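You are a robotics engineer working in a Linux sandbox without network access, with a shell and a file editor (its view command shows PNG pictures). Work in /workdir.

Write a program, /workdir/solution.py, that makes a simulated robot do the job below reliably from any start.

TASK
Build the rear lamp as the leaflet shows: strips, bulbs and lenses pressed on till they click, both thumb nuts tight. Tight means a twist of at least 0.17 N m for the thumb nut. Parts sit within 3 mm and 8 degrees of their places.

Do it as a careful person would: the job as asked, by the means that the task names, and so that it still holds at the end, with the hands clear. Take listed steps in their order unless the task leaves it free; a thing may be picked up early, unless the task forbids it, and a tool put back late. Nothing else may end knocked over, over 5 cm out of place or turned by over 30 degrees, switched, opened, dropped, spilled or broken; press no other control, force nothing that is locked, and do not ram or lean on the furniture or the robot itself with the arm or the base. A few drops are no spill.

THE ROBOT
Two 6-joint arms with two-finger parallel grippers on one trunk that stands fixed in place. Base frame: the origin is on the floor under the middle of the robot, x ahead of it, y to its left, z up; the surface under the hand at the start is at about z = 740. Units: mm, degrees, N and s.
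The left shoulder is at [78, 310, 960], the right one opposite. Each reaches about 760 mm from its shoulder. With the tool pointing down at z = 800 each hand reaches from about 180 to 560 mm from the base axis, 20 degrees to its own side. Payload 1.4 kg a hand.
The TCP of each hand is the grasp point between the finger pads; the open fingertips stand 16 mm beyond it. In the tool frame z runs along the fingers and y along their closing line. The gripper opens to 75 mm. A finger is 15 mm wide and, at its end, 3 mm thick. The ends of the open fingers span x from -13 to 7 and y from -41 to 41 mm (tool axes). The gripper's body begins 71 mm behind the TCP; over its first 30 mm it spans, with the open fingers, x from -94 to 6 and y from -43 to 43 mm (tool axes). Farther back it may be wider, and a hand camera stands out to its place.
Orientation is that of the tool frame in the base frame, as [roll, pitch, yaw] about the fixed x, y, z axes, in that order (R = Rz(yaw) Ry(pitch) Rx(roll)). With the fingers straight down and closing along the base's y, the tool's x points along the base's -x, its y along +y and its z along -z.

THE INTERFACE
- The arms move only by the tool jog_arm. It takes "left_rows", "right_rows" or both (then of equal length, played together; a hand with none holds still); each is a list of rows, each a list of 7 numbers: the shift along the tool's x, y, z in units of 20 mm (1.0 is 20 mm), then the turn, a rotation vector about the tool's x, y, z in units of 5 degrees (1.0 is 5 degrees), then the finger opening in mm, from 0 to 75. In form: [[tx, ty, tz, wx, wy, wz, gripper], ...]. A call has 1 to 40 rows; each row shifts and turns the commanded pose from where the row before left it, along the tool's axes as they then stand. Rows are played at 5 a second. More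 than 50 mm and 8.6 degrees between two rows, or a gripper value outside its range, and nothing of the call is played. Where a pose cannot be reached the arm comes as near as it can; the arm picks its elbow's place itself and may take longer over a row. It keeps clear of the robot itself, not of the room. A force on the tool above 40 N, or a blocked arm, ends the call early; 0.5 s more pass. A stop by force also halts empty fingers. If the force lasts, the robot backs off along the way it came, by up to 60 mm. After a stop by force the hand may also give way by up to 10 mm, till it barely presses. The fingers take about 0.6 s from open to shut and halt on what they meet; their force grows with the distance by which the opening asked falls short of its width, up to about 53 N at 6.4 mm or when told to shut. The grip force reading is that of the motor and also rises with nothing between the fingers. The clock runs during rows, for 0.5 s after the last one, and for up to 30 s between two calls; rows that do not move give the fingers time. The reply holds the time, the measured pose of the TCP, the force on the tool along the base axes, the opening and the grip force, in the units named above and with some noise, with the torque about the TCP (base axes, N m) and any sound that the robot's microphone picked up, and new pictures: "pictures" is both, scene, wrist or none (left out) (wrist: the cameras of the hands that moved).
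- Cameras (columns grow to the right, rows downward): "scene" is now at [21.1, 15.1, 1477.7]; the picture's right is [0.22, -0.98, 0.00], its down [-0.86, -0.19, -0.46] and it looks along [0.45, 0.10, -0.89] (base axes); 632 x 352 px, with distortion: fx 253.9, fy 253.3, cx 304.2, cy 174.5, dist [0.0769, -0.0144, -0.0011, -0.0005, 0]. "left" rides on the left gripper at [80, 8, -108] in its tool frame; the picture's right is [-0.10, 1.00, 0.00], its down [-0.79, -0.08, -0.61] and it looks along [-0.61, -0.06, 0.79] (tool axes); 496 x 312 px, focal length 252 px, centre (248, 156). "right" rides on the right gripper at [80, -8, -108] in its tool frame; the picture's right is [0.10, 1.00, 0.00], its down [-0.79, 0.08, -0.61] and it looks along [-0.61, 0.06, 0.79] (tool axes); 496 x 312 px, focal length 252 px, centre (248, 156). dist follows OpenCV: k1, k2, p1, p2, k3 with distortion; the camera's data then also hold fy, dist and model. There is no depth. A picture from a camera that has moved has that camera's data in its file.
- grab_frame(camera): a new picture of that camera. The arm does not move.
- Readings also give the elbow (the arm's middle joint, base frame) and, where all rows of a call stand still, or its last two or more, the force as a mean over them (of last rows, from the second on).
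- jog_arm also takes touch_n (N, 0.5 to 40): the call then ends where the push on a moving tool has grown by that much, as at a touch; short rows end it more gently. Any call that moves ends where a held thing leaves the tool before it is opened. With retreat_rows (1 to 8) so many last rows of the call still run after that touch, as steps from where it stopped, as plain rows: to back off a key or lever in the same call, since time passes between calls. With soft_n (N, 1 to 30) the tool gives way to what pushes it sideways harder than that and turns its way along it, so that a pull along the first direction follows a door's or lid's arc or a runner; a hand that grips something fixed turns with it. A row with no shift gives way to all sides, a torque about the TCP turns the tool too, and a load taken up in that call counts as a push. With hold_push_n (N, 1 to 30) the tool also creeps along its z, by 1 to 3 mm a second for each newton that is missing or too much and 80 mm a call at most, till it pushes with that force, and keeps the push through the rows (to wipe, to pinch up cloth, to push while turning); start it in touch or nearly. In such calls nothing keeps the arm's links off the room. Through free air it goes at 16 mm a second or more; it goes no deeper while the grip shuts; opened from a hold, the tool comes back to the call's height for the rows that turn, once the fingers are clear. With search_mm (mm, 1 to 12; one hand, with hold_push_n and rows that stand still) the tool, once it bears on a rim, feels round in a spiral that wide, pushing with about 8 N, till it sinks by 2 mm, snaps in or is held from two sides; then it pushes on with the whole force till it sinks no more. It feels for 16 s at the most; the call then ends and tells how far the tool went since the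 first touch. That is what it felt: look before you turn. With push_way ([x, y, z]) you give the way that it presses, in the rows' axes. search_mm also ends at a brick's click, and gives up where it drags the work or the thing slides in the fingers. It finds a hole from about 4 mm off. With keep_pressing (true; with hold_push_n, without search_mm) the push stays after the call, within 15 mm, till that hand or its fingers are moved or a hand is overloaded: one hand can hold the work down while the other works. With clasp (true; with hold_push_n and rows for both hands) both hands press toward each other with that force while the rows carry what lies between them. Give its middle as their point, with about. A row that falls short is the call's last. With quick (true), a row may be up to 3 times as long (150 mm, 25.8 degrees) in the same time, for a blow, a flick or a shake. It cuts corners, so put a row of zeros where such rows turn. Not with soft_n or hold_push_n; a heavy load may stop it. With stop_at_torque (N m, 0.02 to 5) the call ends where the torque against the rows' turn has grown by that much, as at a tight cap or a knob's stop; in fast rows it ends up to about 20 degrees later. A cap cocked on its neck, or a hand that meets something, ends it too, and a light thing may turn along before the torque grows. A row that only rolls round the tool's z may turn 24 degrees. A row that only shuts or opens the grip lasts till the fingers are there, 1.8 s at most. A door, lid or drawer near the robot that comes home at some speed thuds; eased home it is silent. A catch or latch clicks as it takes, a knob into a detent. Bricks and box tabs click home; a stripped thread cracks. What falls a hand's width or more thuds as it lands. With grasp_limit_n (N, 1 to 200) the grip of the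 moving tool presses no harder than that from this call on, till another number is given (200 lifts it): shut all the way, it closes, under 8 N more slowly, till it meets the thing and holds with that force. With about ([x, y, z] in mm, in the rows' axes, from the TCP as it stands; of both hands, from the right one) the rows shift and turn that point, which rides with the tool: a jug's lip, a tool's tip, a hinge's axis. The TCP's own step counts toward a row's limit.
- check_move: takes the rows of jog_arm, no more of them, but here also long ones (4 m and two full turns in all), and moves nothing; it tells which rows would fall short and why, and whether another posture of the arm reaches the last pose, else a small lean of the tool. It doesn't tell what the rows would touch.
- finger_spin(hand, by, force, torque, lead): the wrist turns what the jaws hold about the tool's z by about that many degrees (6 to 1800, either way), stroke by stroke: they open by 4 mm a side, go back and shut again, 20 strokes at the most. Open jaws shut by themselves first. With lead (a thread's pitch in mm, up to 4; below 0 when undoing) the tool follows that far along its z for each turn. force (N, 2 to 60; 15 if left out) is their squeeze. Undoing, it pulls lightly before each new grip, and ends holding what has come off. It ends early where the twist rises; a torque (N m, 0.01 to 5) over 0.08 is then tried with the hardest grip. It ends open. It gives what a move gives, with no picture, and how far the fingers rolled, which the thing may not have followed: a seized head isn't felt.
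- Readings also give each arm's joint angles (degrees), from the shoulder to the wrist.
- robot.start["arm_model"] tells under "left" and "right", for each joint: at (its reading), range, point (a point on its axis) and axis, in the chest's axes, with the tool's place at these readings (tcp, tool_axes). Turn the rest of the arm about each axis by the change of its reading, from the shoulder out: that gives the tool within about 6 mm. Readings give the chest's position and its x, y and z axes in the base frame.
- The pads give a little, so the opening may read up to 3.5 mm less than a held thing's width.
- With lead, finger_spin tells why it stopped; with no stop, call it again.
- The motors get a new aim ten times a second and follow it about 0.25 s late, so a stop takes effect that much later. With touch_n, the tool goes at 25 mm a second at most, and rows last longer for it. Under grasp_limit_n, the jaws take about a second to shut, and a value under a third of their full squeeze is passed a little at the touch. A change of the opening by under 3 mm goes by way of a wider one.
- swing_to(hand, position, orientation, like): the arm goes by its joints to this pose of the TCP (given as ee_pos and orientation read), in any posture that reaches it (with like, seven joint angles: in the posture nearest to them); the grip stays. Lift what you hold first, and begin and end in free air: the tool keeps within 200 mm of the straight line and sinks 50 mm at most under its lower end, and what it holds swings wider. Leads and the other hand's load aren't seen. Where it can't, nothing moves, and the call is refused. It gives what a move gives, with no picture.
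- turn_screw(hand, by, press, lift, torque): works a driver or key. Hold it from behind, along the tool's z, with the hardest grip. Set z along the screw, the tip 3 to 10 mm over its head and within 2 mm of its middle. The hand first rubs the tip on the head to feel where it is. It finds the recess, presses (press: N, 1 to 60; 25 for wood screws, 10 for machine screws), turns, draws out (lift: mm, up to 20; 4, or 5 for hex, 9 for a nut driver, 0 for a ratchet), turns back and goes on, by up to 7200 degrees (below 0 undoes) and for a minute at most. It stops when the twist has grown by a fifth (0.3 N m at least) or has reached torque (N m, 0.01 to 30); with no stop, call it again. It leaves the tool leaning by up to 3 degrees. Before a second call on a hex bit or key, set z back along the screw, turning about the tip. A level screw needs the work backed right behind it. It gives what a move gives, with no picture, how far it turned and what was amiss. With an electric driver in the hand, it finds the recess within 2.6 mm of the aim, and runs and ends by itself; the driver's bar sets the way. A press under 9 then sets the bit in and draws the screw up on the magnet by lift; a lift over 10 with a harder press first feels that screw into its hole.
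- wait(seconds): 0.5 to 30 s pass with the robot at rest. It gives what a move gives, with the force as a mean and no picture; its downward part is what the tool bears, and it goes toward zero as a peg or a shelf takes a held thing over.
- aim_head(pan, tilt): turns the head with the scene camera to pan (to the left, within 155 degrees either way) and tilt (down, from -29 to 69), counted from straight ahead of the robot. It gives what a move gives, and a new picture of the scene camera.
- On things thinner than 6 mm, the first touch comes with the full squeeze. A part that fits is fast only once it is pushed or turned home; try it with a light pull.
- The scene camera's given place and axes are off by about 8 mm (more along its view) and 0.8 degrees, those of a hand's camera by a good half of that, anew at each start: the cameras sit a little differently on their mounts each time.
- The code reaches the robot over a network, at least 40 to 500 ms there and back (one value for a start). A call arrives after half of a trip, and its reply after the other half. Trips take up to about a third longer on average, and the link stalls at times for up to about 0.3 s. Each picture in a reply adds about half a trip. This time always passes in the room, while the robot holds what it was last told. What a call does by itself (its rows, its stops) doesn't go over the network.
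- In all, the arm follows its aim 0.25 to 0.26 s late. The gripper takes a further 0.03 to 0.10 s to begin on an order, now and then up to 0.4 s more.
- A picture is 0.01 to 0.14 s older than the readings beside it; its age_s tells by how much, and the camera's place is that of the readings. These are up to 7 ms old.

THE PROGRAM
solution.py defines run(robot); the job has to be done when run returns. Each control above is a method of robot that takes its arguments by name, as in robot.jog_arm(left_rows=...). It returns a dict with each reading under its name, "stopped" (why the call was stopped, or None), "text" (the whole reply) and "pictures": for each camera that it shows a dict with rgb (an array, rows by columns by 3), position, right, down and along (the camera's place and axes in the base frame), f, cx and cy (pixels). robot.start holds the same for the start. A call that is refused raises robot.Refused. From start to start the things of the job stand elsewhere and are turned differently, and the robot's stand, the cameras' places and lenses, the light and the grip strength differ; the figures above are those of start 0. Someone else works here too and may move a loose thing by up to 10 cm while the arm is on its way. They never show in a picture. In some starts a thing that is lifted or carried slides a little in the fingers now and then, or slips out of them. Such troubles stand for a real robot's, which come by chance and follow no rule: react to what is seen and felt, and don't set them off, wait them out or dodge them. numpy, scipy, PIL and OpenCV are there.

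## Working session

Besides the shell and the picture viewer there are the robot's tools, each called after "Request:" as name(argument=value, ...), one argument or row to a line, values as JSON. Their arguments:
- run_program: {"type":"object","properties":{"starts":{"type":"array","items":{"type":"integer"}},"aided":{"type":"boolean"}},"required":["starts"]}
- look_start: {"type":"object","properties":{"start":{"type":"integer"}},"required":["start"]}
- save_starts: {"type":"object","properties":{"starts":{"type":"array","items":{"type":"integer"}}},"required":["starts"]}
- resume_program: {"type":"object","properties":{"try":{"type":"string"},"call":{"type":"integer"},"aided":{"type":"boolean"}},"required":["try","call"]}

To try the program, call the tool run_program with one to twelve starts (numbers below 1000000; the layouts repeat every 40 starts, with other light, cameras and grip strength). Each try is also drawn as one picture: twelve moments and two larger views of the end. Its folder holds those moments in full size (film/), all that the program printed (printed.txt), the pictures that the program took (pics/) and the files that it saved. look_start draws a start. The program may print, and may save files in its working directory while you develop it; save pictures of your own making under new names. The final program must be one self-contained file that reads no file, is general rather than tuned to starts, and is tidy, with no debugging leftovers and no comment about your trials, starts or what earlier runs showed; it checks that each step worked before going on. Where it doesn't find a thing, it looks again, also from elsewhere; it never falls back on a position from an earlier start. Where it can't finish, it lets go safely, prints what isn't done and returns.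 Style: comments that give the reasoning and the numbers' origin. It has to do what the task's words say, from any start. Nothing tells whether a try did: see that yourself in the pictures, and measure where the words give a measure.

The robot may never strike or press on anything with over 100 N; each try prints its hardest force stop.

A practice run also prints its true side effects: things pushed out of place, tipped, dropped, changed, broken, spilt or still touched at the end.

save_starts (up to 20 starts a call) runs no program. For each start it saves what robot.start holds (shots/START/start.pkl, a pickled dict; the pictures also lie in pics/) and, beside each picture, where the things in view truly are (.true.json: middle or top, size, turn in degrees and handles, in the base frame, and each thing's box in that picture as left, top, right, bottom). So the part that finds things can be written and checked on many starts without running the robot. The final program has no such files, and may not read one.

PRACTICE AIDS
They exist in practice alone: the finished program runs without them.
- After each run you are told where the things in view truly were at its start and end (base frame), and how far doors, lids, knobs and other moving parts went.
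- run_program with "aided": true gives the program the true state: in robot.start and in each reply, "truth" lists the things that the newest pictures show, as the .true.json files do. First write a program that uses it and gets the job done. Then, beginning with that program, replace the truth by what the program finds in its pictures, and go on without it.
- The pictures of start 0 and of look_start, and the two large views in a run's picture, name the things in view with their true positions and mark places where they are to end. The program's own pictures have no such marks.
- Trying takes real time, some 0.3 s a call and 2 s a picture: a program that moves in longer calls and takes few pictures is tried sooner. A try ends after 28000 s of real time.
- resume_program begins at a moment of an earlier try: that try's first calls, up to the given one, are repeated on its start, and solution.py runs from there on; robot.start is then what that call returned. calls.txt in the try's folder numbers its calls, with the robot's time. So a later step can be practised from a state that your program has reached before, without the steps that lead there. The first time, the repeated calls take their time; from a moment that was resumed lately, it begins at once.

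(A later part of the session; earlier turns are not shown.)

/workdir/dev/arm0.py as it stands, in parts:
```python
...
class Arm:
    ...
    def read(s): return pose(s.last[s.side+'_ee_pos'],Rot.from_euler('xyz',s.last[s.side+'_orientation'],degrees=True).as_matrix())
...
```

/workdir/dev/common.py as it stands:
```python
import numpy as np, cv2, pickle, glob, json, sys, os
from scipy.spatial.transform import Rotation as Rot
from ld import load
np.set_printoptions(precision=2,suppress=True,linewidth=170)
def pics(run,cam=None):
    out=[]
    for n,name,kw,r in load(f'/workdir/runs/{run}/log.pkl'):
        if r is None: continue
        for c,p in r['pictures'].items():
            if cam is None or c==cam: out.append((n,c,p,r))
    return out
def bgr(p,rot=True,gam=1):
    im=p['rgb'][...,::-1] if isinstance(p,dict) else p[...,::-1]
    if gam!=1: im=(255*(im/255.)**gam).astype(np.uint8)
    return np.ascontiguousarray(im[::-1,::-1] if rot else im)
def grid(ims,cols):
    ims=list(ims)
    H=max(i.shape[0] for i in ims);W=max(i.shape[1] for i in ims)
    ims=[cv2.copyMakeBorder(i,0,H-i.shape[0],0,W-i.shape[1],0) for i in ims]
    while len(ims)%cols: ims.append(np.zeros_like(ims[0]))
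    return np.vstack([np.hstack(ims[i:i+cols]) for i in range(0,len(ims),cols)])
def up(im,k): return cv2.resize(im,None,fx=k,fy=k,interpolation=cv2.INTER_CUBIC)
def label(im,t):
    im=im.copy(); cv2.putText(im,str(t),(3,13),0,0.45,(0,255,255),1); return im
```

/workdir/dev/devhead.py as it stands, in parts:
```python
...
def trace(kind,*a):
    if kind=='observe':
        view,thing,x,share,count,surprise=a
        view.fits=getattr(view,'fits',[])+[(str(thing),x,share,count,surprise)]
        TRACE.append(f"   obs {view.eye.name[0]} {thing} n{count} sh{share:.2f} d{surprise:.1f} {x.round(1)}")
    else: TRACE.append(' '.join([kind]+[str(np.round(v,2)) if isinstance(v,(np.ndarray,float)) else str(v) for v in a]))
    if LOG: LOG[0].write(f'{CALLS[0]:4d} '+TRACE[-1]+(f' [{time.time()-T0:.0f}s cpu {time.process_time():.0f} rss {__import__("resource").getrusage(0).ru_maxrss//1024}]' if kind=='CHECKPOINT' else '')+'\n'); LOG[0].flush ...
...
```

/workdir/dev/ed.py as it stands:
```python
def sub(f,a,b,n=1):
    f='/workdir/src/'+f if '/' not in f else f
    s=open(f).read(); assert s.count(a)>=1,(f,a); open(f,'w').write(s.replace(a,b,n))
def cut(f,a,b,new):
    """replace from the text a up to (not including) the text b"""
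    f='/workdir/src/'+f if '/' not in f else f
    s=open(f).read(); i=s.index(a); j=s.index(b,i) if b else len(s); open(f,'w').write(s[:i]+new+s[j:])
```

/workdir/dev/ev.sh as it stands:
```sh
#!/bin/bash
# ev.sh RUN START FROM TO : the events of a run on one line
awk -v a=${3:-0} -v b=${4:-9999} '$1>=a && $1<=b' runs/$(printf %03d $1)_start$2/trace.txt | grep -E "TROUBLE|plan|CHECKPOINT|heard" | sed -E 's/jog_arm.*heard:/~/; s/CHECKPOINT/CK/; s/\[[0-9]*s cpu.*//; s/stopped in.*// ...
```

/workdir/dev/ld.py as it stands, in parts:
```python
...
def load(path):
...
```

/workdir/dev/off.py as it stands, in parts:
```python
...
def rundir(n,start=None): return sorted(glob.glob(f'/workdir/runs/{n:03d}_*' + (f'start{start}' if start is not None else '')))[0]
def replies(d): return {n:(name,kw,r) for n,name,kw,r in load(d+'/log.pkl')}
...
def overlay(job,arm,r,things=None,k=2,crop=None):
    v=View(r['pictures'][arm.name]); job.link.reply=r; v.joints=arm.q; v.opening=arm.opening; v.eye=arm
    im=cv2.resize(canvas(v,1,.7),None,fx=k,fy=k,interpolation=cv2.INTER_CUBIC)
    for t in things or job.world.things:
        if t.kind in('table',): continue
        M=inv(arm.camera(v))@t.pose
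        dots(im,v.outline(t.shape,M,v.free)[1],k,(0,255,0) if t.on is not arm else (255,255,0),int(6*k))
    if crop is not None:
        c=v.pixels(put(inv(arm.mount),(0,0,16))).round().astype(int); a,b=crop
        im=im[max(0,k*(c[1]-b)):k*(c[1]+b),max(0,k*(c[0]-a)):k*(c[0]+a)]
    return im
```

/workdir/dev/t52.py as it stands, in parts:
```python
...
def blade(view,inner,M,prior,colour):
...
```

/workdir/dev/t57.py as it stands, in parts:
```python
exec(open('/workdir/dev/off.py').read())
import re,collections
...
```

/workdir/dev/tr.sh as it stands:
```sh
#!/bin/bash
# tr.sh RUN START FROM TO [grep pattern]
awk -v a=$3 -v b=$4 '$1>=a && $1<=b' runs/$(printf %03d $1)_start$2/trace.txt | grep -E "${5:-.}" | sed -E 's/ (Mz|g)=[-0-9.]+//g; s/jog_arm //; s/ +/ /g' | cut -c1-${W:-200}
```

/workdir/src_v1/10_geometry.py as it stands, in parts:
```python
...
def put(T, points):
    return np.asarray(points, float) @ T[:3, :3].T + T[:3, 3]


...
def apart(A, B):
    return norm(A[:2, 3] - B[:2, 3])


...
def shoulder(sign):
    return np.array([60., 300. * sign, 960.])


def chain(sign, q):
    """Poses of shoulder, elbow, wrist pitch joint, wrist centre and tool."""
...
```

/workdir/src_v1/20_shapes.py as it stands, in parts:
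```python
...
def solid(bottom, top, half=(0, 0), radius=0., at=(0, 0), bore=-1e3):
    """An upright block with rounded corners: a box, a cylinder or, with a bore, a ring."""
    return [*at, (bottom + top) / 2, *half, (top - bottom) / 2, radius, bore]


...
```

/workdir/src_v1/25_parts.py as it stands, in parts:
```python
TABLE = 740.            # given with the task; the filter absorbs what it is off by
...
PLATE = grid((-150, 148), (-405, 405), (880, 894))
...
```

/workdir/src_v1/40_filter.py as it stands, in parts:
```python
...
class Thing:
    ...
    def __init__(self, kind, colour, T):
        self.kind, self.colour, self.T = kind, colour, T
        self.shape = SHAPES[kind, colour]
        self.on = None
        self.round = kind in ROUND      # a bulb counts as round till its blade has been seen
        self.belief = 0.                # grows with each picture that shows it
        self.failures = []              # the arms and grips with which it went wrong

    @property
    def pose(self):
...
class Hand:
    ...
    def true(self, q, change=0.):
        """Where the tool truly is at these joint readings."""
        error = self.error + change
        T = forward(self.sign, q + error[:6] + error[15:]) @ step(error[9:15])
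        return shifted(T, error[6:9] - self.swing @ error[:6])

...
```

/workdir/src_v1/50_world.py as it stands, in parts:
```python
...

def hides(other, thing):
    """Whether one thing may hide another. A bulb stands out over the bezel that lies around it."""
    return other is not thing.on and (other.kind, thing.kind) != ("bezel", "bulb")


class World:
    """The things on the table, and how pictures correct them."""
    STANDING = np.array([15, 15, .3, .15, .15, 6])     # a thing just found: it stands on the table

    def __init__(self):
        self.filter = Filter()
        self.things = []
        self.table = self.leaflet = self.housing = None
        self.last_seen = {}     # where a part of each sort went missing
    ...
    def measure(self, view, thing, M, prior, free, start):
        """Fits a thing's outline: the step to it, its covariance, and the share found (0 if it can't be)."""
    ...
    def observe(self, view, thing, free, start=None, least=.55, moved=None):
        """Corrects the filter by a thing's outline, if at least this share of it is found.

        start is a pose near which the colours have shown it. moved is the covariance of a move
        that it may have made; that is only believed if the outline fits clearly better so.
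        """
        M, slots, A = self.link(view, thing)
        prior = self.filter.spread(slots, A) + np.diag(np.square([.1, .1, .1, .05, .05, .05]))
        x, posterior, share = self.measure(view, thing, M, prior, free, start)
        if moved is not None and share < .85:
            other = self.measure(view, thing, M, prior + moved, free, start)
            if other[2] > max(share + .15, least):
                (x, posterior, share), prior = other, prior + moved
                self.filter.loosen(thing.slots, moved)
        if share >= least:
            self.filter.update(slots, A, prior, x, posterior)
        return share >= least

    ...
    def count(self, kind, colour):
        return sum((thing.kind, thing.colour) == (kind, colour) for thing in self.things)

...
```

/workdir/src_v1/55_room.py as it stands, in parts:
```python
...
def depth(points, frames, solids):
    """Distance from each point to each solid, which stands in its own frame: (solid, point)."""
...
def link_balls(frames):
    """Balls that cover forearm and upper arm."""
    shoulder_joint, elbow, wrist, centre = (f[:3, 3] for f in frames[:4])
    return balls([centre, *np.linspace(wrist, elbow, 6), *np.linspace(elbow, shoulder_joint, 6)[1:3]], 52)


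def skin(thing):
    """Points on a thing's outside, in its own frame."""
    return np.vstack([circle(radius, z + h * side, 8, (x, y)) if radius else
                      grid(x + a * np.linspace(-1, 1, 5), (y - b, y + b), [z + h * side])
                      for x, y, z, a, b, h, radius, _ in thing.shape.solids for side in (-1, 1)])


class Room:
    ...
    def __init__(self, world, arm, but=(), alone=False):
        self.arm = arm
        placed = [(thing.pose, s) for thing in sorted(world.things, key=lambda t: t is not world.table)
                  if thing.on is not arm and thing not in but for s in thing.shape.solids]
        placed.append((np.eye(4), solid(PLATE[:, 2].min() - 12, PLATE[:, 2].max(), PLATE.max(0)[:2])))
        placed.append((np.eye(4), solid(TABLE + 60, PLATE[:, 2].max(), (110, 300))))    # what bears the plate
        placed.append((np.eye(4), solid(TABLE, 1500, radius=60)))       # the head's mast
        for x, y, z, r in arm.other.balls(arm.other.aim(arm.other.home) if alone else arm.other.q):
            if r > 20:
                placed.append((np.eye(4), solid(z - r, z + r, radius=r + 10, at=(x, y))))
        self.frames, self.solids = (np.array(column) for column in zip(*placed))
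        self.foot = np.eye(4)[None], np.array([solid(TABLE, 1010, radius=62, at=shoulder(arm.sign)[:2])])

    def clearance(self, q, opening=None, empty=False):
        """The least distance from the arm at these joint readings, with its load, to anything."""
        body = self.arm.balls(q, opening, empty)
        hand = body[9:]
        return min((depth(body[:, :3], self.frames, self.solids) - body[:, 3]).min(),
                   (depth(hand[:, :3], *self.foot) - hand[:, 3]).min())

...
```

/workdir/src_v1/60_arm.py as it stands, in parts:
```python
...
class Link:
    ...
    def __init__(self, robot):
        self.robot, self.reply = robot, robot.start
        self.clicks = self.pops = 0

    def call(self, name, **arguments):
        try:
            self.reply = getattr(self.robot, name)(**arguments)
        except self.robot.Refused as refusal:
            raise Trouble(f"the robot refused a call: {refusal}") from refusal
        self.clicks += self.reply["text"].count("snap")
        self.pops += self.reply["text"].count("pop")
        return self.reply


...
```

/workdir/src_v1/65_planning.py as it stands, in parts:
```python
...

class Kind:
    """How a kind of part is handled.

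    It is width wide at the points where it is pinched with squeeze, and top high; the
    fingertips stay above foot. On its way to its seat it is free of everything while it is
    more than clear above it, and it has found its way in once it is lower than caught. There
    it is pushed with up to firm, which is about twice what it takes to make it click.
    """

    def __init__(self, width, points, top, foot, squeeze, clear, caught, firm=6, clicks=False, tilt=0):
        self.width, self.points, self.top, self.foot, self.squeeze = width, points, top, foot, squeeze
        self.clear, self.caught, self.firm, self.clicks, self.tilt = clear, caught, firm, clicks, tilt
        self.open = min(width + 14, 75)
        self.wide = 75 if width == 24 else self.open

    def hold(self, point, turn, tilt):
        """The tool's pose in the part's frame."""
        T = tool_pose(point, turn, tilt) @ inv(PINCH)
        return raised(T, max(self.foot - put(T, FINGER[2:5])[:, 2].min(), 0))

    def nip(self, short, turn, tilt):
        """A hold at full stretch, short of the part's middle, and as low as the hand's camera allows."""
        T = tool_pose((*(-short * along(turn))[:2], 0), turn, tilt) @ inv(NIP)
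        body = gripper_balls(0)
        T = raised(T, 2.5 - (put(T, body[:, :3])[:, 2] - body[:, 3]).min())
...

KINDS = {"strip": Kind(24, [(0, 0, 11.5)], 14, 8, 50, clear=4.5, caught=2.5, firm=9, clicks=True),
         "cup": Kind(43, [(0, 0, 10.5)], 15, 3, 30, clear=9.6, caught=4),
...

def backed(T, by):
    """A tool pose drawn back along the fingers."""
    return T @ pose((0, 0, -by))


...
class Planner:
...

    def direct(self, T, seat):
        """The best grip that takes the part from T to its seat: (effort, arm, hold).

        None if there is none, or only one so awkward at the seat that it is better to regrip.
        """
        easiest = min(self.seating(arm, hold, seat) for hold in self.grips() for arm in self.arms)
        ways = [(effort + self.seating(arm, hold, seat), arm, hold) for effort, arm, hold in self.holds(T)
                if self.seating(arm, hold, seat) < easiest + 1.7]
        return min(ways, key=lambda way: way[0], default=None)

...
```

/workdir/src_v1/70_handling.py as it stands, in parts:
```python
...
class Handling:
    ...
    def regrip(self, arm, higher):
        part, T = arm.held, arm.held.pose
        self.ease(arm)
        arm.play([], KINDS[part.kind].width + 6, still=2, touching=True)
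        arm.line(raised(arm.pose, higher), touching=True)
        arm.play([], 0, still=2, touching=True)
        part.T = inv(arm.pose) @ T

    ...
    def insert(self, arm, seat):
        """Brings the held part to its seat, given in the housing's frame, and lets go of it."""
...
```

```bash
cd /workdir; W=170 dev/tr.sh 33 130 150 200 | head -120
```

```text
 150 l 5 t=350.0 p=[445.9, 336.0, 801.7] F=[-0.03, 0.05, 1.41] o=16.8
 150 lower 4 [ 0.55 -2.22 6.29 -0.74 -0.04 -0.21] 1.41
 151 l 5 t=351.8 p=[446.1, 335.4, 797.8] F=[0.65, 0.16, 1.37] o=16.8
 151 lower 0 [-0.04 -2.34 2.39 -0.64 -0.06 -0.21] 1.37
 152 l 5 t=353.7 p=[445.6, 335.5, 795.0] F=[-4.31, -0.42, 8.64] o=16.8 heard: snap
 152 lower -4 [ 0.05 -1.93 -0.38 -0.84 -0.03 -0.21] 8.64
 153 l 2 t=354.9 p=[445.9, 335.3, 795.8] F=[-0.5, 0.1, 1.0] o=16.8
 154 l 3 t=356.5 p=[445.4, 335.0, 795.7] F=[-0.06, -0.1, 0.2] o=24.8
 155 l 3 t=357.9 p=[431.3, 338.3, 814.9] F=[2.5, 0.3, -1.6] o=24.8
 156 l 3 t=359.4 p=[417.7, 343.0, 834.4] F=[2.3, 0.5, -1.1] o=24.8
 156 obs l housing n51 sh0.86 d1.7 [-0.8 1.2 0.2 -0. -0. 0.4]
 156 obs l orange bulb n20 sh1.00 d2.3 [ 0.1 -0.6 0.7 0.1 -0. -0.1]
 156 seated [ 0.05 -0.59 0.42 0.1 0.01 -0.04]
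 156 CHECKPOINT orange bulb on [423s cpu 27 rss 128]
 156 plan red bulb left direct 30.0 [292.25 254.81 740.4 ]
 157 l 6 t=363.0 p=[264.3, 277.3, 826.4] F=[1.5, 0.4, -0.9] o=30.8
 157 obs l housing n50 sh0.92 d2.7 [ 3.9 -1.5 0.1 -0.1 -0.4 -0.4]
 157 recognise bulb red [292.5 255.96] 1.0 1.0
 157 obs l red bulb n34 sh1.00 d2.3 [ 0.8 1. -0.2 0.2 -0.1 -0.4]
 158 l 3 t=364.7 p=[277.7, 263.5, 798.1] F=[-0.8, 0.6, 0.1] o=30.8
 158 obs l housing n39 sh0.85 d1.2 [ 0.7 -0.9 -0.4 -0.1 -0. -0.1]
 158 recognise bulb red [292.28 254.82] 1.0 1.0
 158 obs l red bulb n28 sh1.00 d0.9 [ 0.2 -0. 0.1 -0. 0. -0.2]
 159 l 6 t=367.0 p=[287.3, 253.3, 773.4] F=[-1.53, 0.57, 1.52] o=30.8
 159 at grip [-0.26 -1.27 1.2 -0.09 -0.01 -0.07]
 160 l 2 {'grasp_limit_n': 40} t=368.6 p=[288.4, 253.5, 773.5] F=[-0.37, -0.02, 0.24] o=16.6
 161 l 2 t=369.9 p=[288.3, 253.6, 785.5] F=[0.2, -0.1, -3.7] o=16.6
 162 l 2 t=371.1 p=[284.2, 257.3, 806.2] F=[0.0, -1.7, -2.7] o=16.6
 163 l 6 t=373.4 p=[393.3, 221.3, 809.7] F=[-1.8, 0.2, 0.9] o=16.6
 163 obs l housing n74 sh0.75 d1.7 [ 1.9 0.6 0.3 0.1 -0.3 -0.2]
 163 blade 100 [0.43 0.38 0.37 0.41 0.39 0.36 0.39 0.45 0.61 0.64 0.64 0.63 0.45 0.41 0.4 0.38 0.4 0.41] [-0.17 -0.17 -0.44 -0.77 -0.03 -3.64]
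 163 obs l red bulb n76 sh0.76 d0.7 [ 0. 0. -0.2 -0.1 0.5 -0.7]
 164 l 6 t=375.7 p=[448.4, 262.0, 841.1] F=[-2.7, -0.6, -0.1] o=16.6
 164 obs l housing n123 sh0.98 d1.2 [-0.6 1.4 -0.1 0.2 0.1 0. ]
 164 obs l red bulb n76 sh0.83 d1.0 [-0.1 0.1 0. -0.3 0.4 0.6]
 164 obs l red bulb n76 sh0.82 d0.3 [-0. 0.2 0.2 -0.6 1.1 0.6]
 165 l 4 t=377.5 p=[449.1, 263.7, 813.7] F=[0.6, 0.7, 1.3] o=16.6
 165 obs l housing n109 sh0.88 d1.4 [-0.2 0.5 -0.2 0.1 -0.1 0.1]
 165 obs l red bulb n76 sh0.86 d1.4 [-0.1 0.3 0.1 0.3 -0. 0.1]
 165 CHECKPOINT red bulb over [443s cpu 29 rss 128]
 165 COMPARE red bulb [-0.29 -0.06 -0.16] -1.99
 166 l 4 t=379.4 p=[449.5, 263.6, 810.5] F=[0.04, 0.08, 1.31] o=16.6
 167 l 6 t=381.4 p=[449.3, 263.5, 807.1] F=[-1.37, 0.02, 0.73] o=16.6
 167 lower 8 [-0.48 -0.08 9.26 0.03 0.07 0.1 ] 0.73
 168 l 5 t=383.2 p=[449.0, 262.5, 803.0] F=[-0.15, -0.02, 1.16] o=16.6
 168 lower 4 [-1.66 0.29 5.15 0.09 0.39 0.05] 1.16
 169 l 5 t=385.0 p=[448.7, 262.3, 798.9] F=[-0.07, -0.33, 2.42] o=16.6
 169 lower 0 [-1.82 0.59 1.08 0.03 0.33 0. ] 2.42
 170 l 5 t=386.9 p=[448.4, 261.8, 797.0] F=[-0.71, 0.96, 9.98] o=16.6 heard: snap
 170 lower -4 [-2.55 0.91 -0.84 0.03 0.73 -0.05] 9.98
 171 l 2 t=388.1 p=[448.6, 261.4, 797.9] F=[-2.2, 0.1, 4.5] o=16.6
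 172 l 3 t=389.7 p=[447.4, 261.5, 796.7] F=[-0.16, 0.31, 0.23] o=25.6
 173 l 3 t=391.1 p=[441.6, 270.5, 816.7] F=[4.3, 0.8, -2.1] o=25.6
 174 l 3 t=392.6 p=[433.4, 281.3, 841.6] F=[0.6, -0.3, -1.6] o=25.6
 174 obs l housing n91 sh0.98 d1.2 [-0.4 1.3 0.1 0.1 0.1 0.2]
 174 obs l red bulb n19 sh1.00 d3.1 [-1.4 0.7 0.5 -0.2 -0.2 0. ]
 174 seated [-1.04 0.61 0.32 -0.11 -0.17 0.04]
 174 CHECKPOINT red bulb on [461s cpu 29 rss 128]
 174 plan white bulb left direct 30.0 [344.54 204.3 740.18]
 175 l 6 t=396.4 p=[311.3, 210.1, 824.3] F=[1.4, -0.4, 0.5] o=31.6
 175 obs l housing n78 sh0.88 d0.6 [-0.6 -0.4 -0.3 -0.1 0.1 0.1]
 175 recognise bezel None [275.74 204.5 ] 0.98 0.9
 175 obs l bezel n109 sh0.89 d1.6 [-0.2 0. 0.4 0. 0.1 0. ]
 175 obs l white bulb n13 sh0.85 d2.2 [-0.2 -0.2 -0.3 -0. 0. -0.5]
 176 l 3 t=398.1 p=[325.2, 205.0, 794.2] F=[-1.5, 0.7, 0.3] o=31.6
 176 obs l housing n65 sh0.71 d0.6 [-0.2 -0.5 -0.3 -0.1 0.1 -0. ]
 176 recognise bezel None [277.46 204.72] 0.92 0.92
 176 obs l bezel n112 sh0.93 d2.3 [-0.3 0.3 0.4 0.1 0.1 -0. ]
 176 obs l white bulb n11 sh0.82 d2.1 [-0.2 -0.1 -0.3 -0. 0. -0.2]
 177 l 6 t=400.4 p=[338.5, 202.2, 772.0] F=[-1.46, 0.46, 1.18] o=31.6
 177 at grip [ 0.13 -0.04 0.96 -0.29 0. -0.03]
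 178 l 2 {'grasp_limit_n': 40} t=402.6 p=[339.6, 201.6, 772.4] F=[-0.13, 0.01, 0.51] o=16.6
 179 l 2 t=403.8 p=[340.3, 202.5, 786.0] F=[0.4, -0.7, -1.5] o=16.6
 180 l 2 t=405.0 p=[334.3, 203.8, 804.7] F=[0.8, -0.9, -1.7] o=16.6
 181 l 6 t=407.3 p=[393.7, 220.3, 813.3] F=[0.0, 0.0, 1.0] o=16.6
 181 obs l housing n79 sh0.85 d1.8 [ 1.3 -0. -0.2 -0. -0.1 -0.2]
 181 blade 100 [0.34 0.36 0.39 0.34 0.46 0.46 0.43 0.55 0.58 0.59 0.64 0.58 0.47 0.33 0.32 0.34 0.36 0.36] [-0.21 -0.4 0.35 -0.97 0.05 0.69]
 181 obs l white bulb n78 sh0.73 d1.0 [-0. -0.2 0.5 -0.9 0.3 0.4]
 182 l 4 t=409.2 p=[446.7, 185.1, 840.2] F=[-2.7, 1.3, -1.0] o=16.6
 182 obs l housing n60 sh0.86 d0.5 [-0.1 0.4 0.1 0. 0. -0. ]
 182 obs l white bulb n78 sh0.46 d0.3 [ 0.1 0.2 0.1 -0.1 0. -0.1]
 182 obs l white bulb n77 sh0.57 d1.0 [-0.4 -0.8 1.1 -6.7 3.2 -0. ]
 183 l 4 t=411.1 p=[448.3, 186.1, 813.5] F=[-2.4, 0.8, 0.3] o=16.6
 183 obs l housing n52 sh0.78 d1.5 [-0.4 0.6 -0.1 0.1 0.1 0.1]
 183 obs l white bulb n78 sh0.62 d1.1 [-0.2 -0.5 0. -0.9 0.3 -0.9]
 183 obs l white bulb n78 sh0.63 d0.4 [-0.2 -0.8 0.2 -2.6 0.8 -0.5]
 183 CHECKPOINT white bulb over [482s cpu 32 rss 128]
 183 COMPARE white bulb [-0.77 0.58 0.76] -3.0
 184 l 4 t=412.9 p=[449.0, 185.4, 810.7] F=[-2.61, 0.46, 0.44] o=16.6
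 185 l 6 t=414.9 p=[448.7, 186.9, 804.5] F=[-0.94, -0.06, 1.1] o=16.6
 185 lower 8 [ 0.57 -0.15 7.76 -0.07 0.17 -0.17] 1.1
 186 l 5 t=416.7 p=[449.0, 187.2, 800.1] F=[-0.39, 0.07, 1.04] o=16.6
 186 lower 4 [ 0.87 -0.42 3.38 -0.07 0.17 -0.17] 1.04
 187 l 5 t=418.5 p=[448.8, 187.0, 797.0] F=[-2.33, 0.42, 6.3] o=16.6 heard: snap
 187 lower 0 [ 0.69 -0.19 0.3 -0.07 0.17 -0.17] 6.3
 188 l 2 t=419.8 p=[448.7, 187.0, 796.9] F=[-2.2, 0.1, 4.7] o=16.6
 189 l 3 t=421.2 p=[448.3, 187.4, 796.3] F=[-0.66, 0.28, 2.02] o=25.6
 190 l 3 t=422.6 p=[439.3, 190.0, 812.4] F=[2.2, 0.0, -1.0] o=25.6
 191 l 3 t=424.1 p=[426.7, 197.8, 840.0] F=[1.5, -0.9, -1.0] o=25.6
 191 obs l housing n64 sh0.89 d1.1 [ 0. 0.6 0. 0. -0. 0.2]
 191 obs l white bulb n18 sh1.00 d1.5 [ 0.4 -0.4 0.4 0.1 0. 0. ]
 191 seated [ 0.16 -0.46 0.22 0.06 0.01 0.04]
 191 CHECKPOINT white bulb on [497s cpu 32 rss 128]
 191 plan red bulb right direct 30.0 [322.1 120.86 740.55]
 192 l 16 t=430.3 p=[82.7, 524.2, 979.9] F=[0.1, 1.3, -0.4] o=25.6
 193 r 16 t=434.4 p=[304.3, 93.1, 827.0] F=[-0.1, 0.9, 0.9] o=31.2
 193 obs r housing n75 sh0.97 d2.2 [-3. 0.2 2.1 0.1 0.4 -0. ]
 193 recognise bulb red [321.63 121.26] 1.0 1.0
 193 obs r red bulb n34 sh1.00 d1.7 [-0.6 0.4 0.6 0.1 0.1 0.2]
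 194 r 3 t=436.2 p=[313.8, 108.2, 797.5] F=[-1.6, -1.3, 0.8] o=31.2
 194 obs r housing n61 sh0.84 d1.3 [-0.8 0.9 1.6 0.1 0.2 -0.1]
 194 obs r red bulb n34 sh1.00 d1.1 [-0.2 0.1 0.4 0. 0.1 -0. ]
 195 r 6 t=438.5 p=[320.5, 118.2, 775.5] F=[-2.21, -2.49, 0.75] o=31.2
 195 at grip [ 1.85 1.95 -0.35 -0.01 0.27 -0.04]
 196 r 2 {'grasp_limit_n': 40} t=440.3 p=[320.6, 118.9, 775.1] F=[-0.71, -1.16, 0.79] o=16.8
 197 r 2 t=441.5 p=[319.7, 119.2, 786.5] F=[0.1, -0.2, -0.8] o=16.8
 198 r 2 t=443.2 p=[317.3, 114.7, 807.8] F=[0.8, 1.8, -0.9] o=16.8
 199 r 6 t=445.4 p=[398.1, 118.2, 829.2] F=[-1.2, -2.3, 0.3] o=16.8
 199 obs r housing n77 sh0.67 d1.6 [-2. -0. 1.6 0. 0.3 0. ]
 199 blade 20 [0.55 0.58 0.62 0.56 0.36 0.32 0.32 0.3 0.31 0.28 0.33 0.32 0.39 0.4 0.38 0.41 0.45 0.47] [-0.53 -0.34 0. 0.1 0.33 -6.56]
```

```bash
cd /workdir; W=150 dev/tr.sh 33 145 266 330 'lower|felt|heard|COMPARE|search' | head -50; W=150 dev/tr.sh 33 145 503 548 'lower|felt|heard|COMPARE|search|obs l housing' | head -60; for s in 124 156 148 46 127; do echo "== $s"; W=3000 dev/ev.sh 33 $s | sed -E 's/[0-9]+ CK [a-z ]+ over ;//g; s/[0-9]+ ~ snap; //g' | grep -oE "[0-9]+ plan orange lens.*" | cut -c1-900; done
```

```text
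 266 COMPARE red lens [-0.37 1. 0.04] 0.0
 268 lower 15 [ 0.39 -0.24 15.35 0.07 0.04 -0.01] 0.69
 269 lower 11 [ 0.16 0.4 11.73 0.09 -0.05 0.09] 0.62
 270 lower 7 [0.33 0.15 7.04 0.07 0.04 0.09] 1.2
 271 lower 3 [ 0.83 0.17 3.53 0.06 0.04 -0.01] 0.77
 272 lower -1 [-0.02 0.13 -0.27 0.07 0.04 0.09] 0.92
 273 lower -5 [ 2.42 1. -1.27 0.26 -0.42 0.06] 7.3
 274 lower -9 [ 2.78 1.05 -2.69 0.21 -0.54 0.09] 16.65
 275 lower -13 [ 2.74 1.44 -3.8 0.23 -0.64 0.09] 25.67
 276 lower -17 [ 2.72 1. -6.22 0.25 -0.74 -0.01] 29.93
 277 l 3 {'hold_push_n': 26, 'search_mm': 4, 'push_way': [0.6528458101478651, 0.004327711459072783, 0.7574784611366215]} t=562.9 p=[517.7, 322.4, 811.
 277 felt [ 6.97 0.03 -1.17 1.62 -2.45 0.2 ] 9.99 False
 280 COMPARE red lens [-0.44 1.42 -0.54] 0.0
 282 lower 15 [-2.41 -1.58 13.08 -0.57 0.87 -0.11] 1.35
 283 lower 11 [-2.72 -0.58 9.17 -0.58 0.86 -0.11] 1.34
 284 lower 7 [-2.84 -1.24 4.69 -0.6 0.96 -0.21] 1.13
 285 lower 3 [-3.37 -0.88 -0.11 -0.62 1.06 -0.11] 0.73
 286 lower -1 [-0.58 -0.75 -1.04 -0.38 0.29 -0.23] 3.47
 287 lower -5 [ 2.79 0.92 -1.9 -0.05 -0.55 -0.18] 8.33
 288 lower -9 [ 4.2 0.38 -2.97 0.11 -0.92 -0.2 ] 15.21
 289 lower -13 [ 4.21 0.97 -4.08 0.13 -1.02 -0.2 ] 24.28
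 290 lower -17 [ 3.56 0.33 -8.47 0.05 -0.94 -0.18] 30.16
 291 l 3 {'hold_push_n': 26, 'search_mm': 4, 'push_way': [0.7286709764698723, -0.001140889702822068, 0.6848629836844217]} t=599.2 p=[511.7, 327.3, 811
 291 felt [ 2.97 2.17 -1.77 0.62 -5. -2.63] 9.85 False
 294 COMPARE red lens [-0.01 -9.79 -0.71] 0.0
 296 lower 15 [-6.23 -1.23 9. -0.43 1.99 0.2 ] 2.39
 297 lower 11 [-5.61 -1.75 5.47 -0.4 1.9 0.2 ] 2.01
 298 lower 7 [-5.98 -1.27 2.37 -0.41 1.9 0.2 ] 5.53
 299 lower 3 [-5.31 -2. 0.64 -0.37 1.7 0.11] 17.19
 300 lower -1 [ 0.52 -0.19 0.58 0.12 0.37 0.03] 10.82
 301 lower -5 [ 0.66 -0.14 -0.55 0.17 0.18 0.14] 19.3
 302 lower -9 [ 7.36 2.39 -0.71 0.69 -1.46 0.08] 12.01
 303 lower -13 [11.89 4.19 -1.76 1. -2.51 0.25] 15.13
 304 lower -17 [15.41 5.64 -2.48 1.27 -3.48 0.23] 16.1
 305 lower -21 [16.33 5.77 -4.01 1.24 -3.79 0.38] 25.07
 306 lower -25 [20.68 7.35 -3.83 1.56 -5.05 0.36] 20.18
 307 lower -29 [24.69 8.73 -4.52 1.82 -6.22 0.47] 22.68
 308 l 3 {'hold_push_n': 26, 'search_mm': 4, 'push_way': [0.8387727717680074, -0.023679062338946538, 0.5439664873384777]} t=627.5 p=[525.1, 327.0, 810
 308 felt [16.36 7.31 -3.19 1.54 -5.7 2.21] 10.05 False
 311 COMPARE red lens [-4.18 -6.3 -1.04] 0.0
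 313 lower 15 [-3.41 -3.09 9.63 -0.92 1.52 -0.08] -0.53
 314 lower 11 [-3.78 -2.16 5.73 -0.94 1.62 0.12] 1.36
 315 lower 7 [-3.8 -1.93 1.82 -0.98 1.5 0.04] 1.28
 316 lower 3 [-1.48 -1.08 -0.78 -0.74 0.94 0.11] 4.75
 317 lower -1 [-0.76 0.11 -1.84 -0.53 0.58 0.07] 11.21
 318 lower -5 [ 2.51 1.42 -2.48 -0.01 -0.35 -0.13] 13.79
 319 lower -9 [ 5.27 2.95 -3.11 0.29 -1.41 -0.15] 15.86
 320 lower -13 [ 8.74 3.44 -3.73 0.65 -2.45 -0.08] 18.74
 321 lower -17 [11.98 4.14 -3.93 0.93 -3.41 0.01] 17.45
 322 lower -21 [14.92 5.53 -4.2 1.18 -4.28 -0. ] 17.09
 503 obs l housing n35 sh0.67 d2.0 [ 0.7 -3. 0.3 -0.2 -0.1 0.2]
 505 lower 15 [ 3.61 -4.82 17.55 -1.54 -0.85 0.39] 2.84
 506 lower 11 [ 2.84 -4.72 16.28 -1.51 -0.75 0.39] 9.89
 507 l 3 {'hold_push_n': 26, 'search_mm': 4, 'push_way': [0.006248179887492498, 0.020870449408032468, 0.9997626641306427]} t=1088.2 p=[477.0, 317.5, 8
 508 felt [-1.06 -8.93 8.19 -2.37 0.84 0.92] 4.05 False
 511 obs l housing n77 sh0.71 d0.8 [ 0. 0.2 -0.2 -0. 0.1 0.2]
 513 lower 15 [-0.88 -3.69 17.78 -1.33 0.22 0.48] 2.27
 514 lower 11 [-0.83 -3.71 16.35 -1.35 0.13 0.48] 8.02
 515 l 3 {'hold_push_n': 26, 'search_mm': 4, 'push_way': [-0.023947668500003974, 0.020444126055401943, 0.9995041505082631]} t=1103.1 p=[474.6, 317.2, 
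 516 felt [-3.87 -7.24 9.52 -1.1 0.9 0.49] 2.91 False
 519 l 2 t=1107.2 p=[476.2, 322.3, 819.8] F=[3.4, -0.8, -0.4] o=51.6 heard: pop
 519 obs l housing n80 sh0.73 d1.4 [-0.4 0.1 0.5 -0. -0. -0.2]
 521 l 6 t=1110.5 p=[477.2, 321.2, 817.2] F=[0.85, -3.86, 0.75] o=51.6 heard: snap
 521 lower 15 [-0.74 -4.93 15.95 -1.52 0.12 0.31] 0.75
 525 obs l housing n89 sh0.71 d1.4 [ 0.3 -0.8 0.2 -0.1 0. 0.3]
 526 obs l housing n28 sh0.25 d0.5 [ 0.1 -0.9 -0.4 -0.1 0. -0. ]
 527 obs l housing n21 sh0.05 d0.5 [ 0.8 -0.5 0.2 -0. -0. -0. ]
 532 obs l housing n65 sh0.75 d0.5 [ 0.2 -0.6 -0. -0.1 0. 0.1]
 533 obs l housing n71 sh0.81 d0.9 [-0. -0.4 -0.3 -0.1 0. 0. ]
 535 lower 15 [-3.32 -2.24 21.93 -0.82 0.68 -0.24] 25.73
 536 l 3 {'hold_push_n': 26, 'search_mm': 4, 'push_way': [-0.05808620979848921, 0.0024900938179105723, 0.9983084651870002]} t=1152.3 p=[472.3, 252.4, 
 537 felt [-11.66 4.04 20.34 3.18 7.48 -3.94] 6.54 False
 540 obs l housing n73 sh0.79 d0.8 [ 0.1 0.4 0.3 0.1 -0.1 -0.1]
 542 lower 15 [-6.07 0.75 18.98 -0.07 2.03 -0.39] 5.12
 543 l 3 {'hold_push_n': 26, 'search_mm': 4, 'push_way': [-0.06529892767719936, -0.023650549841163285, 0.997585435707849]} t=1177.1 p=[474.6, 251.0, 8
 543 felt [-6.27 1.38 17.43 -0.04 3.07 0.17] 9.32 False
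 546 obs l housing n59 sh0.64 d0.6 [ 0.3 0.5 -0. 0.1 -0.1 0.1]
 548 lower 15 [-0.23 -0.59 15.42 -0.4 -0.49 0.13] 1.87
== 124
234 plan orange lens left direct 0 [504 345];  252 CK orange lens on ; 252 plan red lens left direct 0 [232 481];     315 TROUBLE the red lens doesn't go in; 323 plan red lens left direct 0 [340 525];     386 TROUBLE the red lens doesn't go in; 394 plan red lens left direct 0 [340 524];     457 TROUBLE the red lens doesn't go in; 465 plan red lens left direct 0 [342 526];     530 TROUBLE the red lens doesn't go in; 538 plan red lens left direct 0 [340 524];     601 TROUBLE the red lens doesn't go in; 609 plan red lens left direct 0 [341 525];     673 TROUBLE the red lens doesn't go in; 681 plan red lens left direct 0 [341 522];     745 TROUBLE the red lens doesn't go in;
== 156
264 plan orange lens left drag 64 [695 676] [595 592]; 278 plan orange lens left direct 30 [598 597];  296 CK orange lens on ; 296 plan red lens left direct 20 [624 252];     356 TROUBLE the red lens doesn't go in; 365 plan red lens left direct 0 [366 502];     434 TROUBLE the red lens doesn't go in; 442 plan red lens left direct 0 [291 22];     511 TROUBLE the red lens doesn't go in; 519 plan red lens left direct 0 [290 23];     588 TROUBLE the red lens doesn't go in; 596 plan red lens left direct 0 [291 24];     664 TROUBLE the red lens doesn't go in; 672 plan red lens left direct 0 [290 22];     740 TROUBLE the red lens doesn't go in; 748 plan red lens left direct 0 [291 25];     818 TROUBLE the red lens doesn't go in;
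== 148
== 46
== 127
334 plan orange lens left relay 40 [599 641];  353 CK orange lens on ; 353 plan red lens left direct 30 [593 512];  372 CK red lens on ; 372 plan white lens left direct 0 [366 521];  390 CK white lens on ; 390 plan red lens left direct 10 [449 619];  408 CK red lens on ; 408 plan bezel left direct 0 [297 243];  432 CK bezel on ; 432 plan nut left direct 40 [566 -93];  456 TROUBLE the fingers missed the nut on its stud; 463 TROUBLE the fingers missed the nut on its stud; 468 TROUBLE the fingers missed the nut on its stud;
```

```bash
cd /workdir; python - <<'E'
import json,glob
for k in (4,25,36,10,7):
    seen={}
    for f in sorted(glob.glob(f'shots/{k}/pics/*.true.json')):
        d=json.load(open(f)); L=d if isinstance(d,list) else d.get('things',d)
        for t in L:
            if 'lens' in t['name'] or 'bulb' in t['name']: seen[(t['name'],tuple(t['centre']))]=t
    print(k,[(n,c) for n,c in seen if 'red' in n])
print(t)
E
ls v | head -50
```

```text
4 [('red bulb', (510.0, 218.0, 757.0)), ('red bulb', (508.0, 167.0, 757.0)), ('red lens', (234.0, 480.0, 760.0))]
25 [('red bulb', (267.0, -22.0, 757.0)), ('red lens', (310.0, 787.0, 760.0)), ('red bulb', (406.0, 19.0, 757.0)), ('red lens', (652.0, 526.0, 760.0))]
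36 [('red bulb', (622.0, -160.0, 757.0)), ('red lens', (331.0, 716.0, 760.0)), ('red bulb', (284.0, 26.0, 757.0)), ('red lens', (629.0, 251.0, 760.0))]
10 [('red bulb', (292.0, 254.0, 757.0)), ('red lens', (263.0, 627.0, 760.0)), ('red bulb', (321.0, 120.0, 757.0)), ('red lens', (391.0, 675.0, 760.0))]
7 [('red bulb', (640.0, 109.0, 757.0)), ('red lens', (592.0, 516.0, 760.0)), ('red bulb', (497.0, -63.0, 763.0)), ('red lens', (445.0, 622.0, 760.0))]
{'name': 'reflex strip', 'centre': [273.0, 515.0, 747.0], 'size': [90.0, 24.0, 14.0], 'yaw': -90.0, 'tilt': 0, 'foot_top_z': [740.0, 754.0], 'box': [136, 182, 172, 198]}
a.png
b.png
c.png
cu_bezel.png
cu_bulb.png
cu_cup.png
cu_lens.png
cu_nut.png
cu_strip.png
o.txt
s0.png
sc0.png
sc16.png
sc24.png
sc32.png
sc8.png
```

```bash
cd /workdir; cat > dev/t60.py <<'E'
exec(open('/workdir/dev/off.py').read())
ims=[]
for s,n in ((130,244),(130,280),(127,355),(127,392),(124,254),(156,298)):
    R=replies(rundir(33,s))
    while not R[n][2]['pictures']: n+=1
    p=list(R[n][2]['pictures'].values())[0]
    im=cv2.resize(bgr(p['rgb'],False,.6)[60:260,130:370],None,fx=2.2,fy=2.2,interpolation=cv2.INTER_CUBIC)
    cv2.putText(im,f'{s}:{n}',(5,20),0,.7,(255,255,255),2); ims.append(im)
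cv2.imwrite('v/a.png',np.vstack([np.hstack(ims[:3]),np.hstack(ims[3:])]))
E
python dev/t60.py
```

```text
(no output)
```

View /workdir/v/a.png

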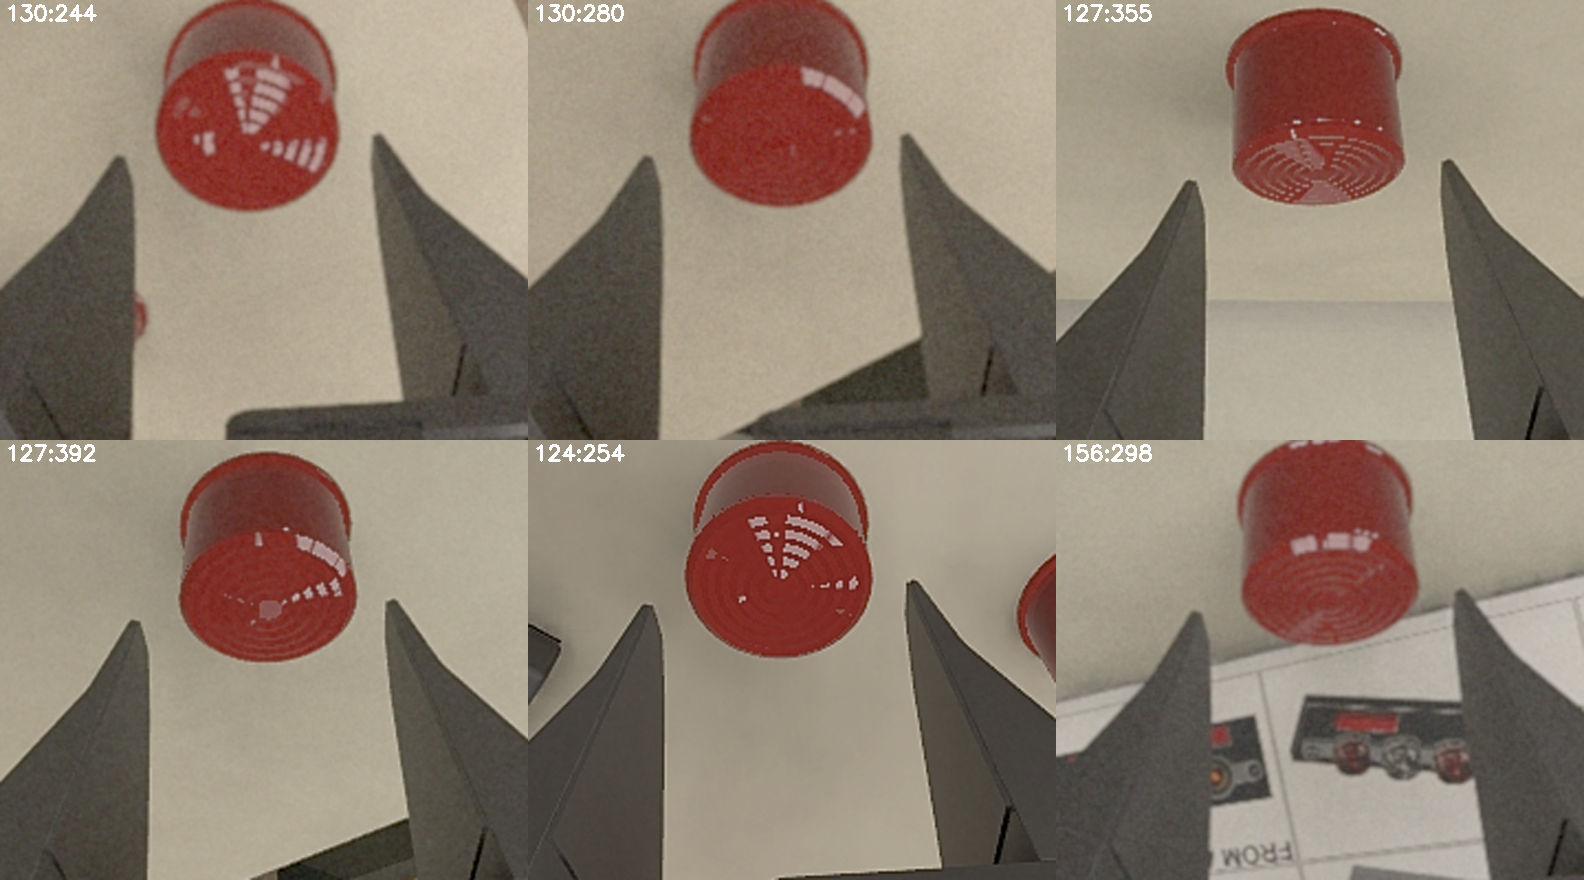

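```bash
cd /workdir; python - <<'E'
import glob,re,collections,numpy as np
S=collections.defaultdict(list)
for d in sorted(glob.glob('runs/033_*')):
    L=open(d+'/trace.txt').read().split('\n')
    for i,l in enumerate(L):
        if ' seated ' in l:
            g=np.array(l.split('[')[1].split(']')[0].split(),float)
            o=[x for x in L[i-2:i] if ' obs ' in x and 'housing' not in x]
            k=o[-1].split(' n')[0].split()[-1] if o and 'nut' not in o[-1] else 'nut'
            sh=max(float(x.split(' sh')[1].split()[0]) for x in o) if o else -1
            S[k].append((np.hypot(*g[:2]),g[2],np.hypot(*g[3:5]),sh,d[-3:]+':'+l.split()[0]))
for k,v in S.items():
    a=np.array([x[:4] for x in v]); print(k,len(a),'max',np.abs(a).max(0).round(1),'min share',np.sort(a[:,3])[:8],[x[4] for x in v if x[0]>2.5 or abs(x[1])>2 or x[3]<.45])
E
cat dev/t48.py; OMP_NUM_THREADS=1 timeout 500 python dev/t48.py 2>&1 | tail -20
```

```text
strip 17 max [1.2 0.3 0.3 1. ] min share [0.7  0.85 0.86 0.86 0.89 0.91 0.92 0.92] []
cup 30 max [6.2 9.5 6.9 0.9] min share [0.6  0.6  0.61 0.62 0.63 0.63 0.67 0.68] ['124:93', '124:110', '124:143', '124:161', '127:148', '127:180', '130:83', '130:100', '130:118', '139:154', '145:142', '147:141', '147:192', '156:144', 't46:81', 't46:132', 't46:150']
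bulb 27 max [1.2 1.8 2.6 1. ] min share [0.   0.   0.42 0.88 0.9  0.94 0.94 0.94] ['124:234', '127:261', '147:304']
lens 16 max [10.8  3.1  3.   0.9] min share [0.72 0.76 0.77 0.8  0.8  0.8  0.82 0.82] ['145:525']
bezel 2 max [0.5 0.1 0.1 0.9] min share [0.79 0.86] []
nut 3 max [ 2.9  4.2 11.5  0.9] min share [0.29 0.5  0.88] ['127:451', '130:337']
from mock import *
pitch=float(sys.argv[1])
for k in map(int,sys.argv[2:]):
    job=mock(k); w=job.world; out=[]; t0=time.time()
    for a in job.arms: a.error[3]=pitch; setq(a,a.aim(a.home)); a.sent=a.q
    for kind,colour,seat in SEATS:
        c=[t for t in w.loose() if (t.kind,t.colour)==(kind,colour)]
        if not c: part=w.add(kind,colour,seat)
        else:
            goal=w.housing.T@seat; part=min(c,key=lambda t:apart(t.T,goal))
            r=int(min(norm((part.T[:3,3]-shoulder(a.sign))[:2]) for a in job.arms))
            p=Planner(w,job.arms,part)
            if r>560 and not p.holds(part.pose):
                d=p.drag()
                out.append(f'{{{kind} {r} t{180-lean(d[1]):.0f} nip{(d[1]@NIP)[:3,3].round()}}}' if d else f'<<{kind} {r}>>')
        part.on,part.T=w.housing,seat
    if out: print(k,' '.join(out),f'{time.time()-t0:.0f}s',flush=True)
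Traceback (most recent call last):
  File "/workdir/dev/t48.py", line 2, in <module>
    pitch=float(sys.argv[1])
                ~~~~~~~~^^^
IndexError: list index out of range
```

```bash
cd /workdir; python - <<'E'
import glob,re,numpy as np
v=[]
for d in sorted(glob.glob('runs/033_*')):
    L=open(d+'/trace.txt').read().split('\n'); first=False
    for l in L:
        if 'CHECKPOINT' in l and 'over' in l: first=True
        elif ' lower ' in l and first:
            first=False; g=np.array(l.split('[')[1].split(']')[0].split(),float); h=float(l.split()[2])
            v.append((float(l.split()[-1]),np.hypot(*g[:2]),g[2]-h))
v=np.array(v); print(len(v)); print(np.percentile(v,[5,25,50,75,90,95],0).round(1))
E
cat > /tmp/e1.py <<'E'
import sys; sys.path.insert(0,'/workdir/dev')
from ed import sub,cut
# ---- room: the robot's own guard
sub('55_room.py','''def skin(thing):''','''def guard_room(sign, q):
    """How far the robot is from refusing these joint readings for being too near to itself.

    It keeps balls around hand and forearm off its plate and the arm's foot. Their sizes are
    fitted to the answers of check_move, to within the 7 mm that are taken off here.
    """
    frames = chain(sign, q)
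    hand = np.array([(-14, 28, -31, 43), (-14, -28, -31, 43), (-57, 42, -81, 47), (-57, -42, -81, 47),
                     (80, 0, -137, 24), (-51, 0, -134, 41)], float)
    points = np.vstack([put(frames[4], hand[:, :3]), link_balls(frames)[:7, :3]])
    solids = np.array([solid(825, 867, (148, 419)), solid(880, 1001, radius=47, at=shoulder(sign)[:2])])
    plate, foot = depth(points, np.tile(np.eye(4), (2, 1, 1)), solids) - [*hand[:, 3], 67, *[32] * 6]
    return min(plate.min(), foot[:len(hand)].min()) - 7


def skin(thing):''')
sub('55_room.py','''        placed.append((np.eye(4), solid(PLATE[:, 2].min() - 12, PLATE[:, 2].max(), PLATE.max(0)[:2])))
        placed.append((np.eye(4), solid(TABLE + 60, PLATE[:, 2].max(), (110, 300))))    # what bears the plate
''','''        placed.append((np.eye(4), solid(830, 880, PLATE.max(0)[:2])))
        placed.append((np.eye(4), solid(TABLE + 60, 880, (110, 300))))      # what bears the plate
''')
sub('55_room.py','''                   (depth(hand[:, :3], *self.foot) - hand[:, 3]).min())''','''                   (depth(hand[:, :3], *self.foot) - hand[:, 3]).min(), guard_room(self.arm.sign, q))''')
# ---- link: net count of catches
sub('60_arm.py','''        self.clicks = self.pops = 0
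''','''        self.caught = 0     # how many parts sit in their catches, by the clicks and pops heard
''')
sub('60_arm.py','''        self.clicks += self.reply["text"].count("snap")
        self.pops += self.reply["text"].count("pop")
''','''        self.caught += self.reply["text"].count("snap") - self.reply["text"].count("pop")
''')
# ---- hiding
cut('50_world.py','def hides(','class World','''def hides(other, thing):
    """Whether one thing may hide another. Parts stand out over the bezel; a lens covers what is in it."""
    if other.kind == "bezel" and (thing.kind == "bulb" or other.on and thing.kind in ("lens", "nut")):
        return False
    return other is not thing.on and not (thing.kind == "lens" and apart(other.pose, thing.pose) < 8)


''')
sub('50_world.py','''        if moved is not None and share < .85:
            other = self.measure(view, thing, M, prior + moved, free, start)
            if other[2] > max(share + .15, least):''','''        if moved is not None and share < .7:
            other = self.measure(view, thing, M, prior + moved, free, start)
            if other[2] > max(share + .25, .65):''')
sub('40_filter.py','''        self.failures = []              # the arms and grips with which it went wrong
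''','''        self.failures = []              # the arms and grips with which it went wrong
        self.misses = []                # in this grip: where the tool was when it didn't go in
''')
# ---- kinds
cut('65_planning.py','class Kind:','    def hold(','''class Kind:
    """How a kind of part is handled.

    It is width wide at the points where it is pinched with squeeze, and top high; the
    fingertips stay above foot. On its way to its seat it is free of everything while it is
    more than clear above it, and it has found its way in once it is lower than caught. There
    it is pushed with up to firm, which is about twice what it takes to make it click.
    A turn by turn degrees hinders its way in as much as a shift by 1 mm.
    """

    def __init__(self, width, points, top, foot, squeeze, clear, caught, firm=6, clicks=False, turn=0., tilt=0):
        self.width, self.points, self.top, self.foot, self.squeeze = width, points, top, foot, squeeze
        self.clear, self.caught, self.firm, self.clicks = clear, caught, firm, clicks
        self.turn, self.tilt = turn, tilt
        self.open = min(width + 14, 75)

''')
cut('65_planning.py','KINDS = {','def backed','''KINDS = {"strip": Kind(24, [(0, 0, 11.5)], 14, 8, 50, clear=4.5, caught=2.5, firm=9, clicks=True, turn=1.3),
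         "cup": Kind(43, [(0, 0, 10.5)], 15, 3, 30, clear=9.6, caught=4),
         # From a slanting grip the hand's camera sees the bulb's blade.
         "bulb": Kind(17.3, [(0, 0, 25.5)], 34, 17, 40, clear=10, caught=4, firm=14, clicks=True, turn=5, tilt=30),
         "lens": Kind(52, [(0, 0, 27)], 40, 6, 45, clear=17, caught=5, firm=11, clicks=True),
         "bezel": Kind(64, [(-37, 0, 8.5), (37, 0, 8.5)], 9, 2.5, 50, clear=37, caught=4, firm=8, turn=.33),
         "nut": Kind(22.5, [(0, 0, 11.5)], 15, 5, 25, clear=8, caught=3, firm=5)}


''')
sub('65_planning.py','''    def direct(self, T, seat):
        """The best grip that takes the part from T to its seat: (effort, arm, hold).

        None if there is none, or only one so awkward at the seat that it is better to regrip.
        """''','''    def direct(self, T, seat, worse=1.3):
        """The best grip that takes the part from T to its seat: (effort, arm, hold).

        None if all are so much worse at the seat than the easiest that it is better to regrip.
        """''')
sub('65_planning.py','< easiest + 1.7]','< easiest + worse]')
E
python /tmp/e1.py; grep -n "wide" src/*.py
```

```text
220
[[-0.5  0.1 -0.9]
 [ 0.4  0.4  0.1]
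 [ 0.8  0.7  0.7]
 [ 2.   1.1  1.1]
 [ 5.4  1.9  2. ]
 [ 8.4  4.2  2.6]]
src/40_filter.py:93:    RANGE = 450     # at this distance a bulb is 10 pixels wide
src/60_arm.py:137:        wide = self.opening if self.held or opening is None else max(opening, self.opening)
src/60_arm.py:138:        stops = [self.sent, *Room(self.world, self).route(self.aim(T), wide)]
src/65_planning.py:12:    It is width wide at the points where it is pinched with squeeze, and top high; the
src/65_planning.py:195:        ways = [(doubt + self.effort(arm, T, hold, kind.wide, 3, .5) + self.distrust(arm, hold) / 3, arm, hold, gripped)
src/70_handling.py:91:        self.grasp(arm, part, hold, kind.wide, min(kind.squeeze, 25))
```

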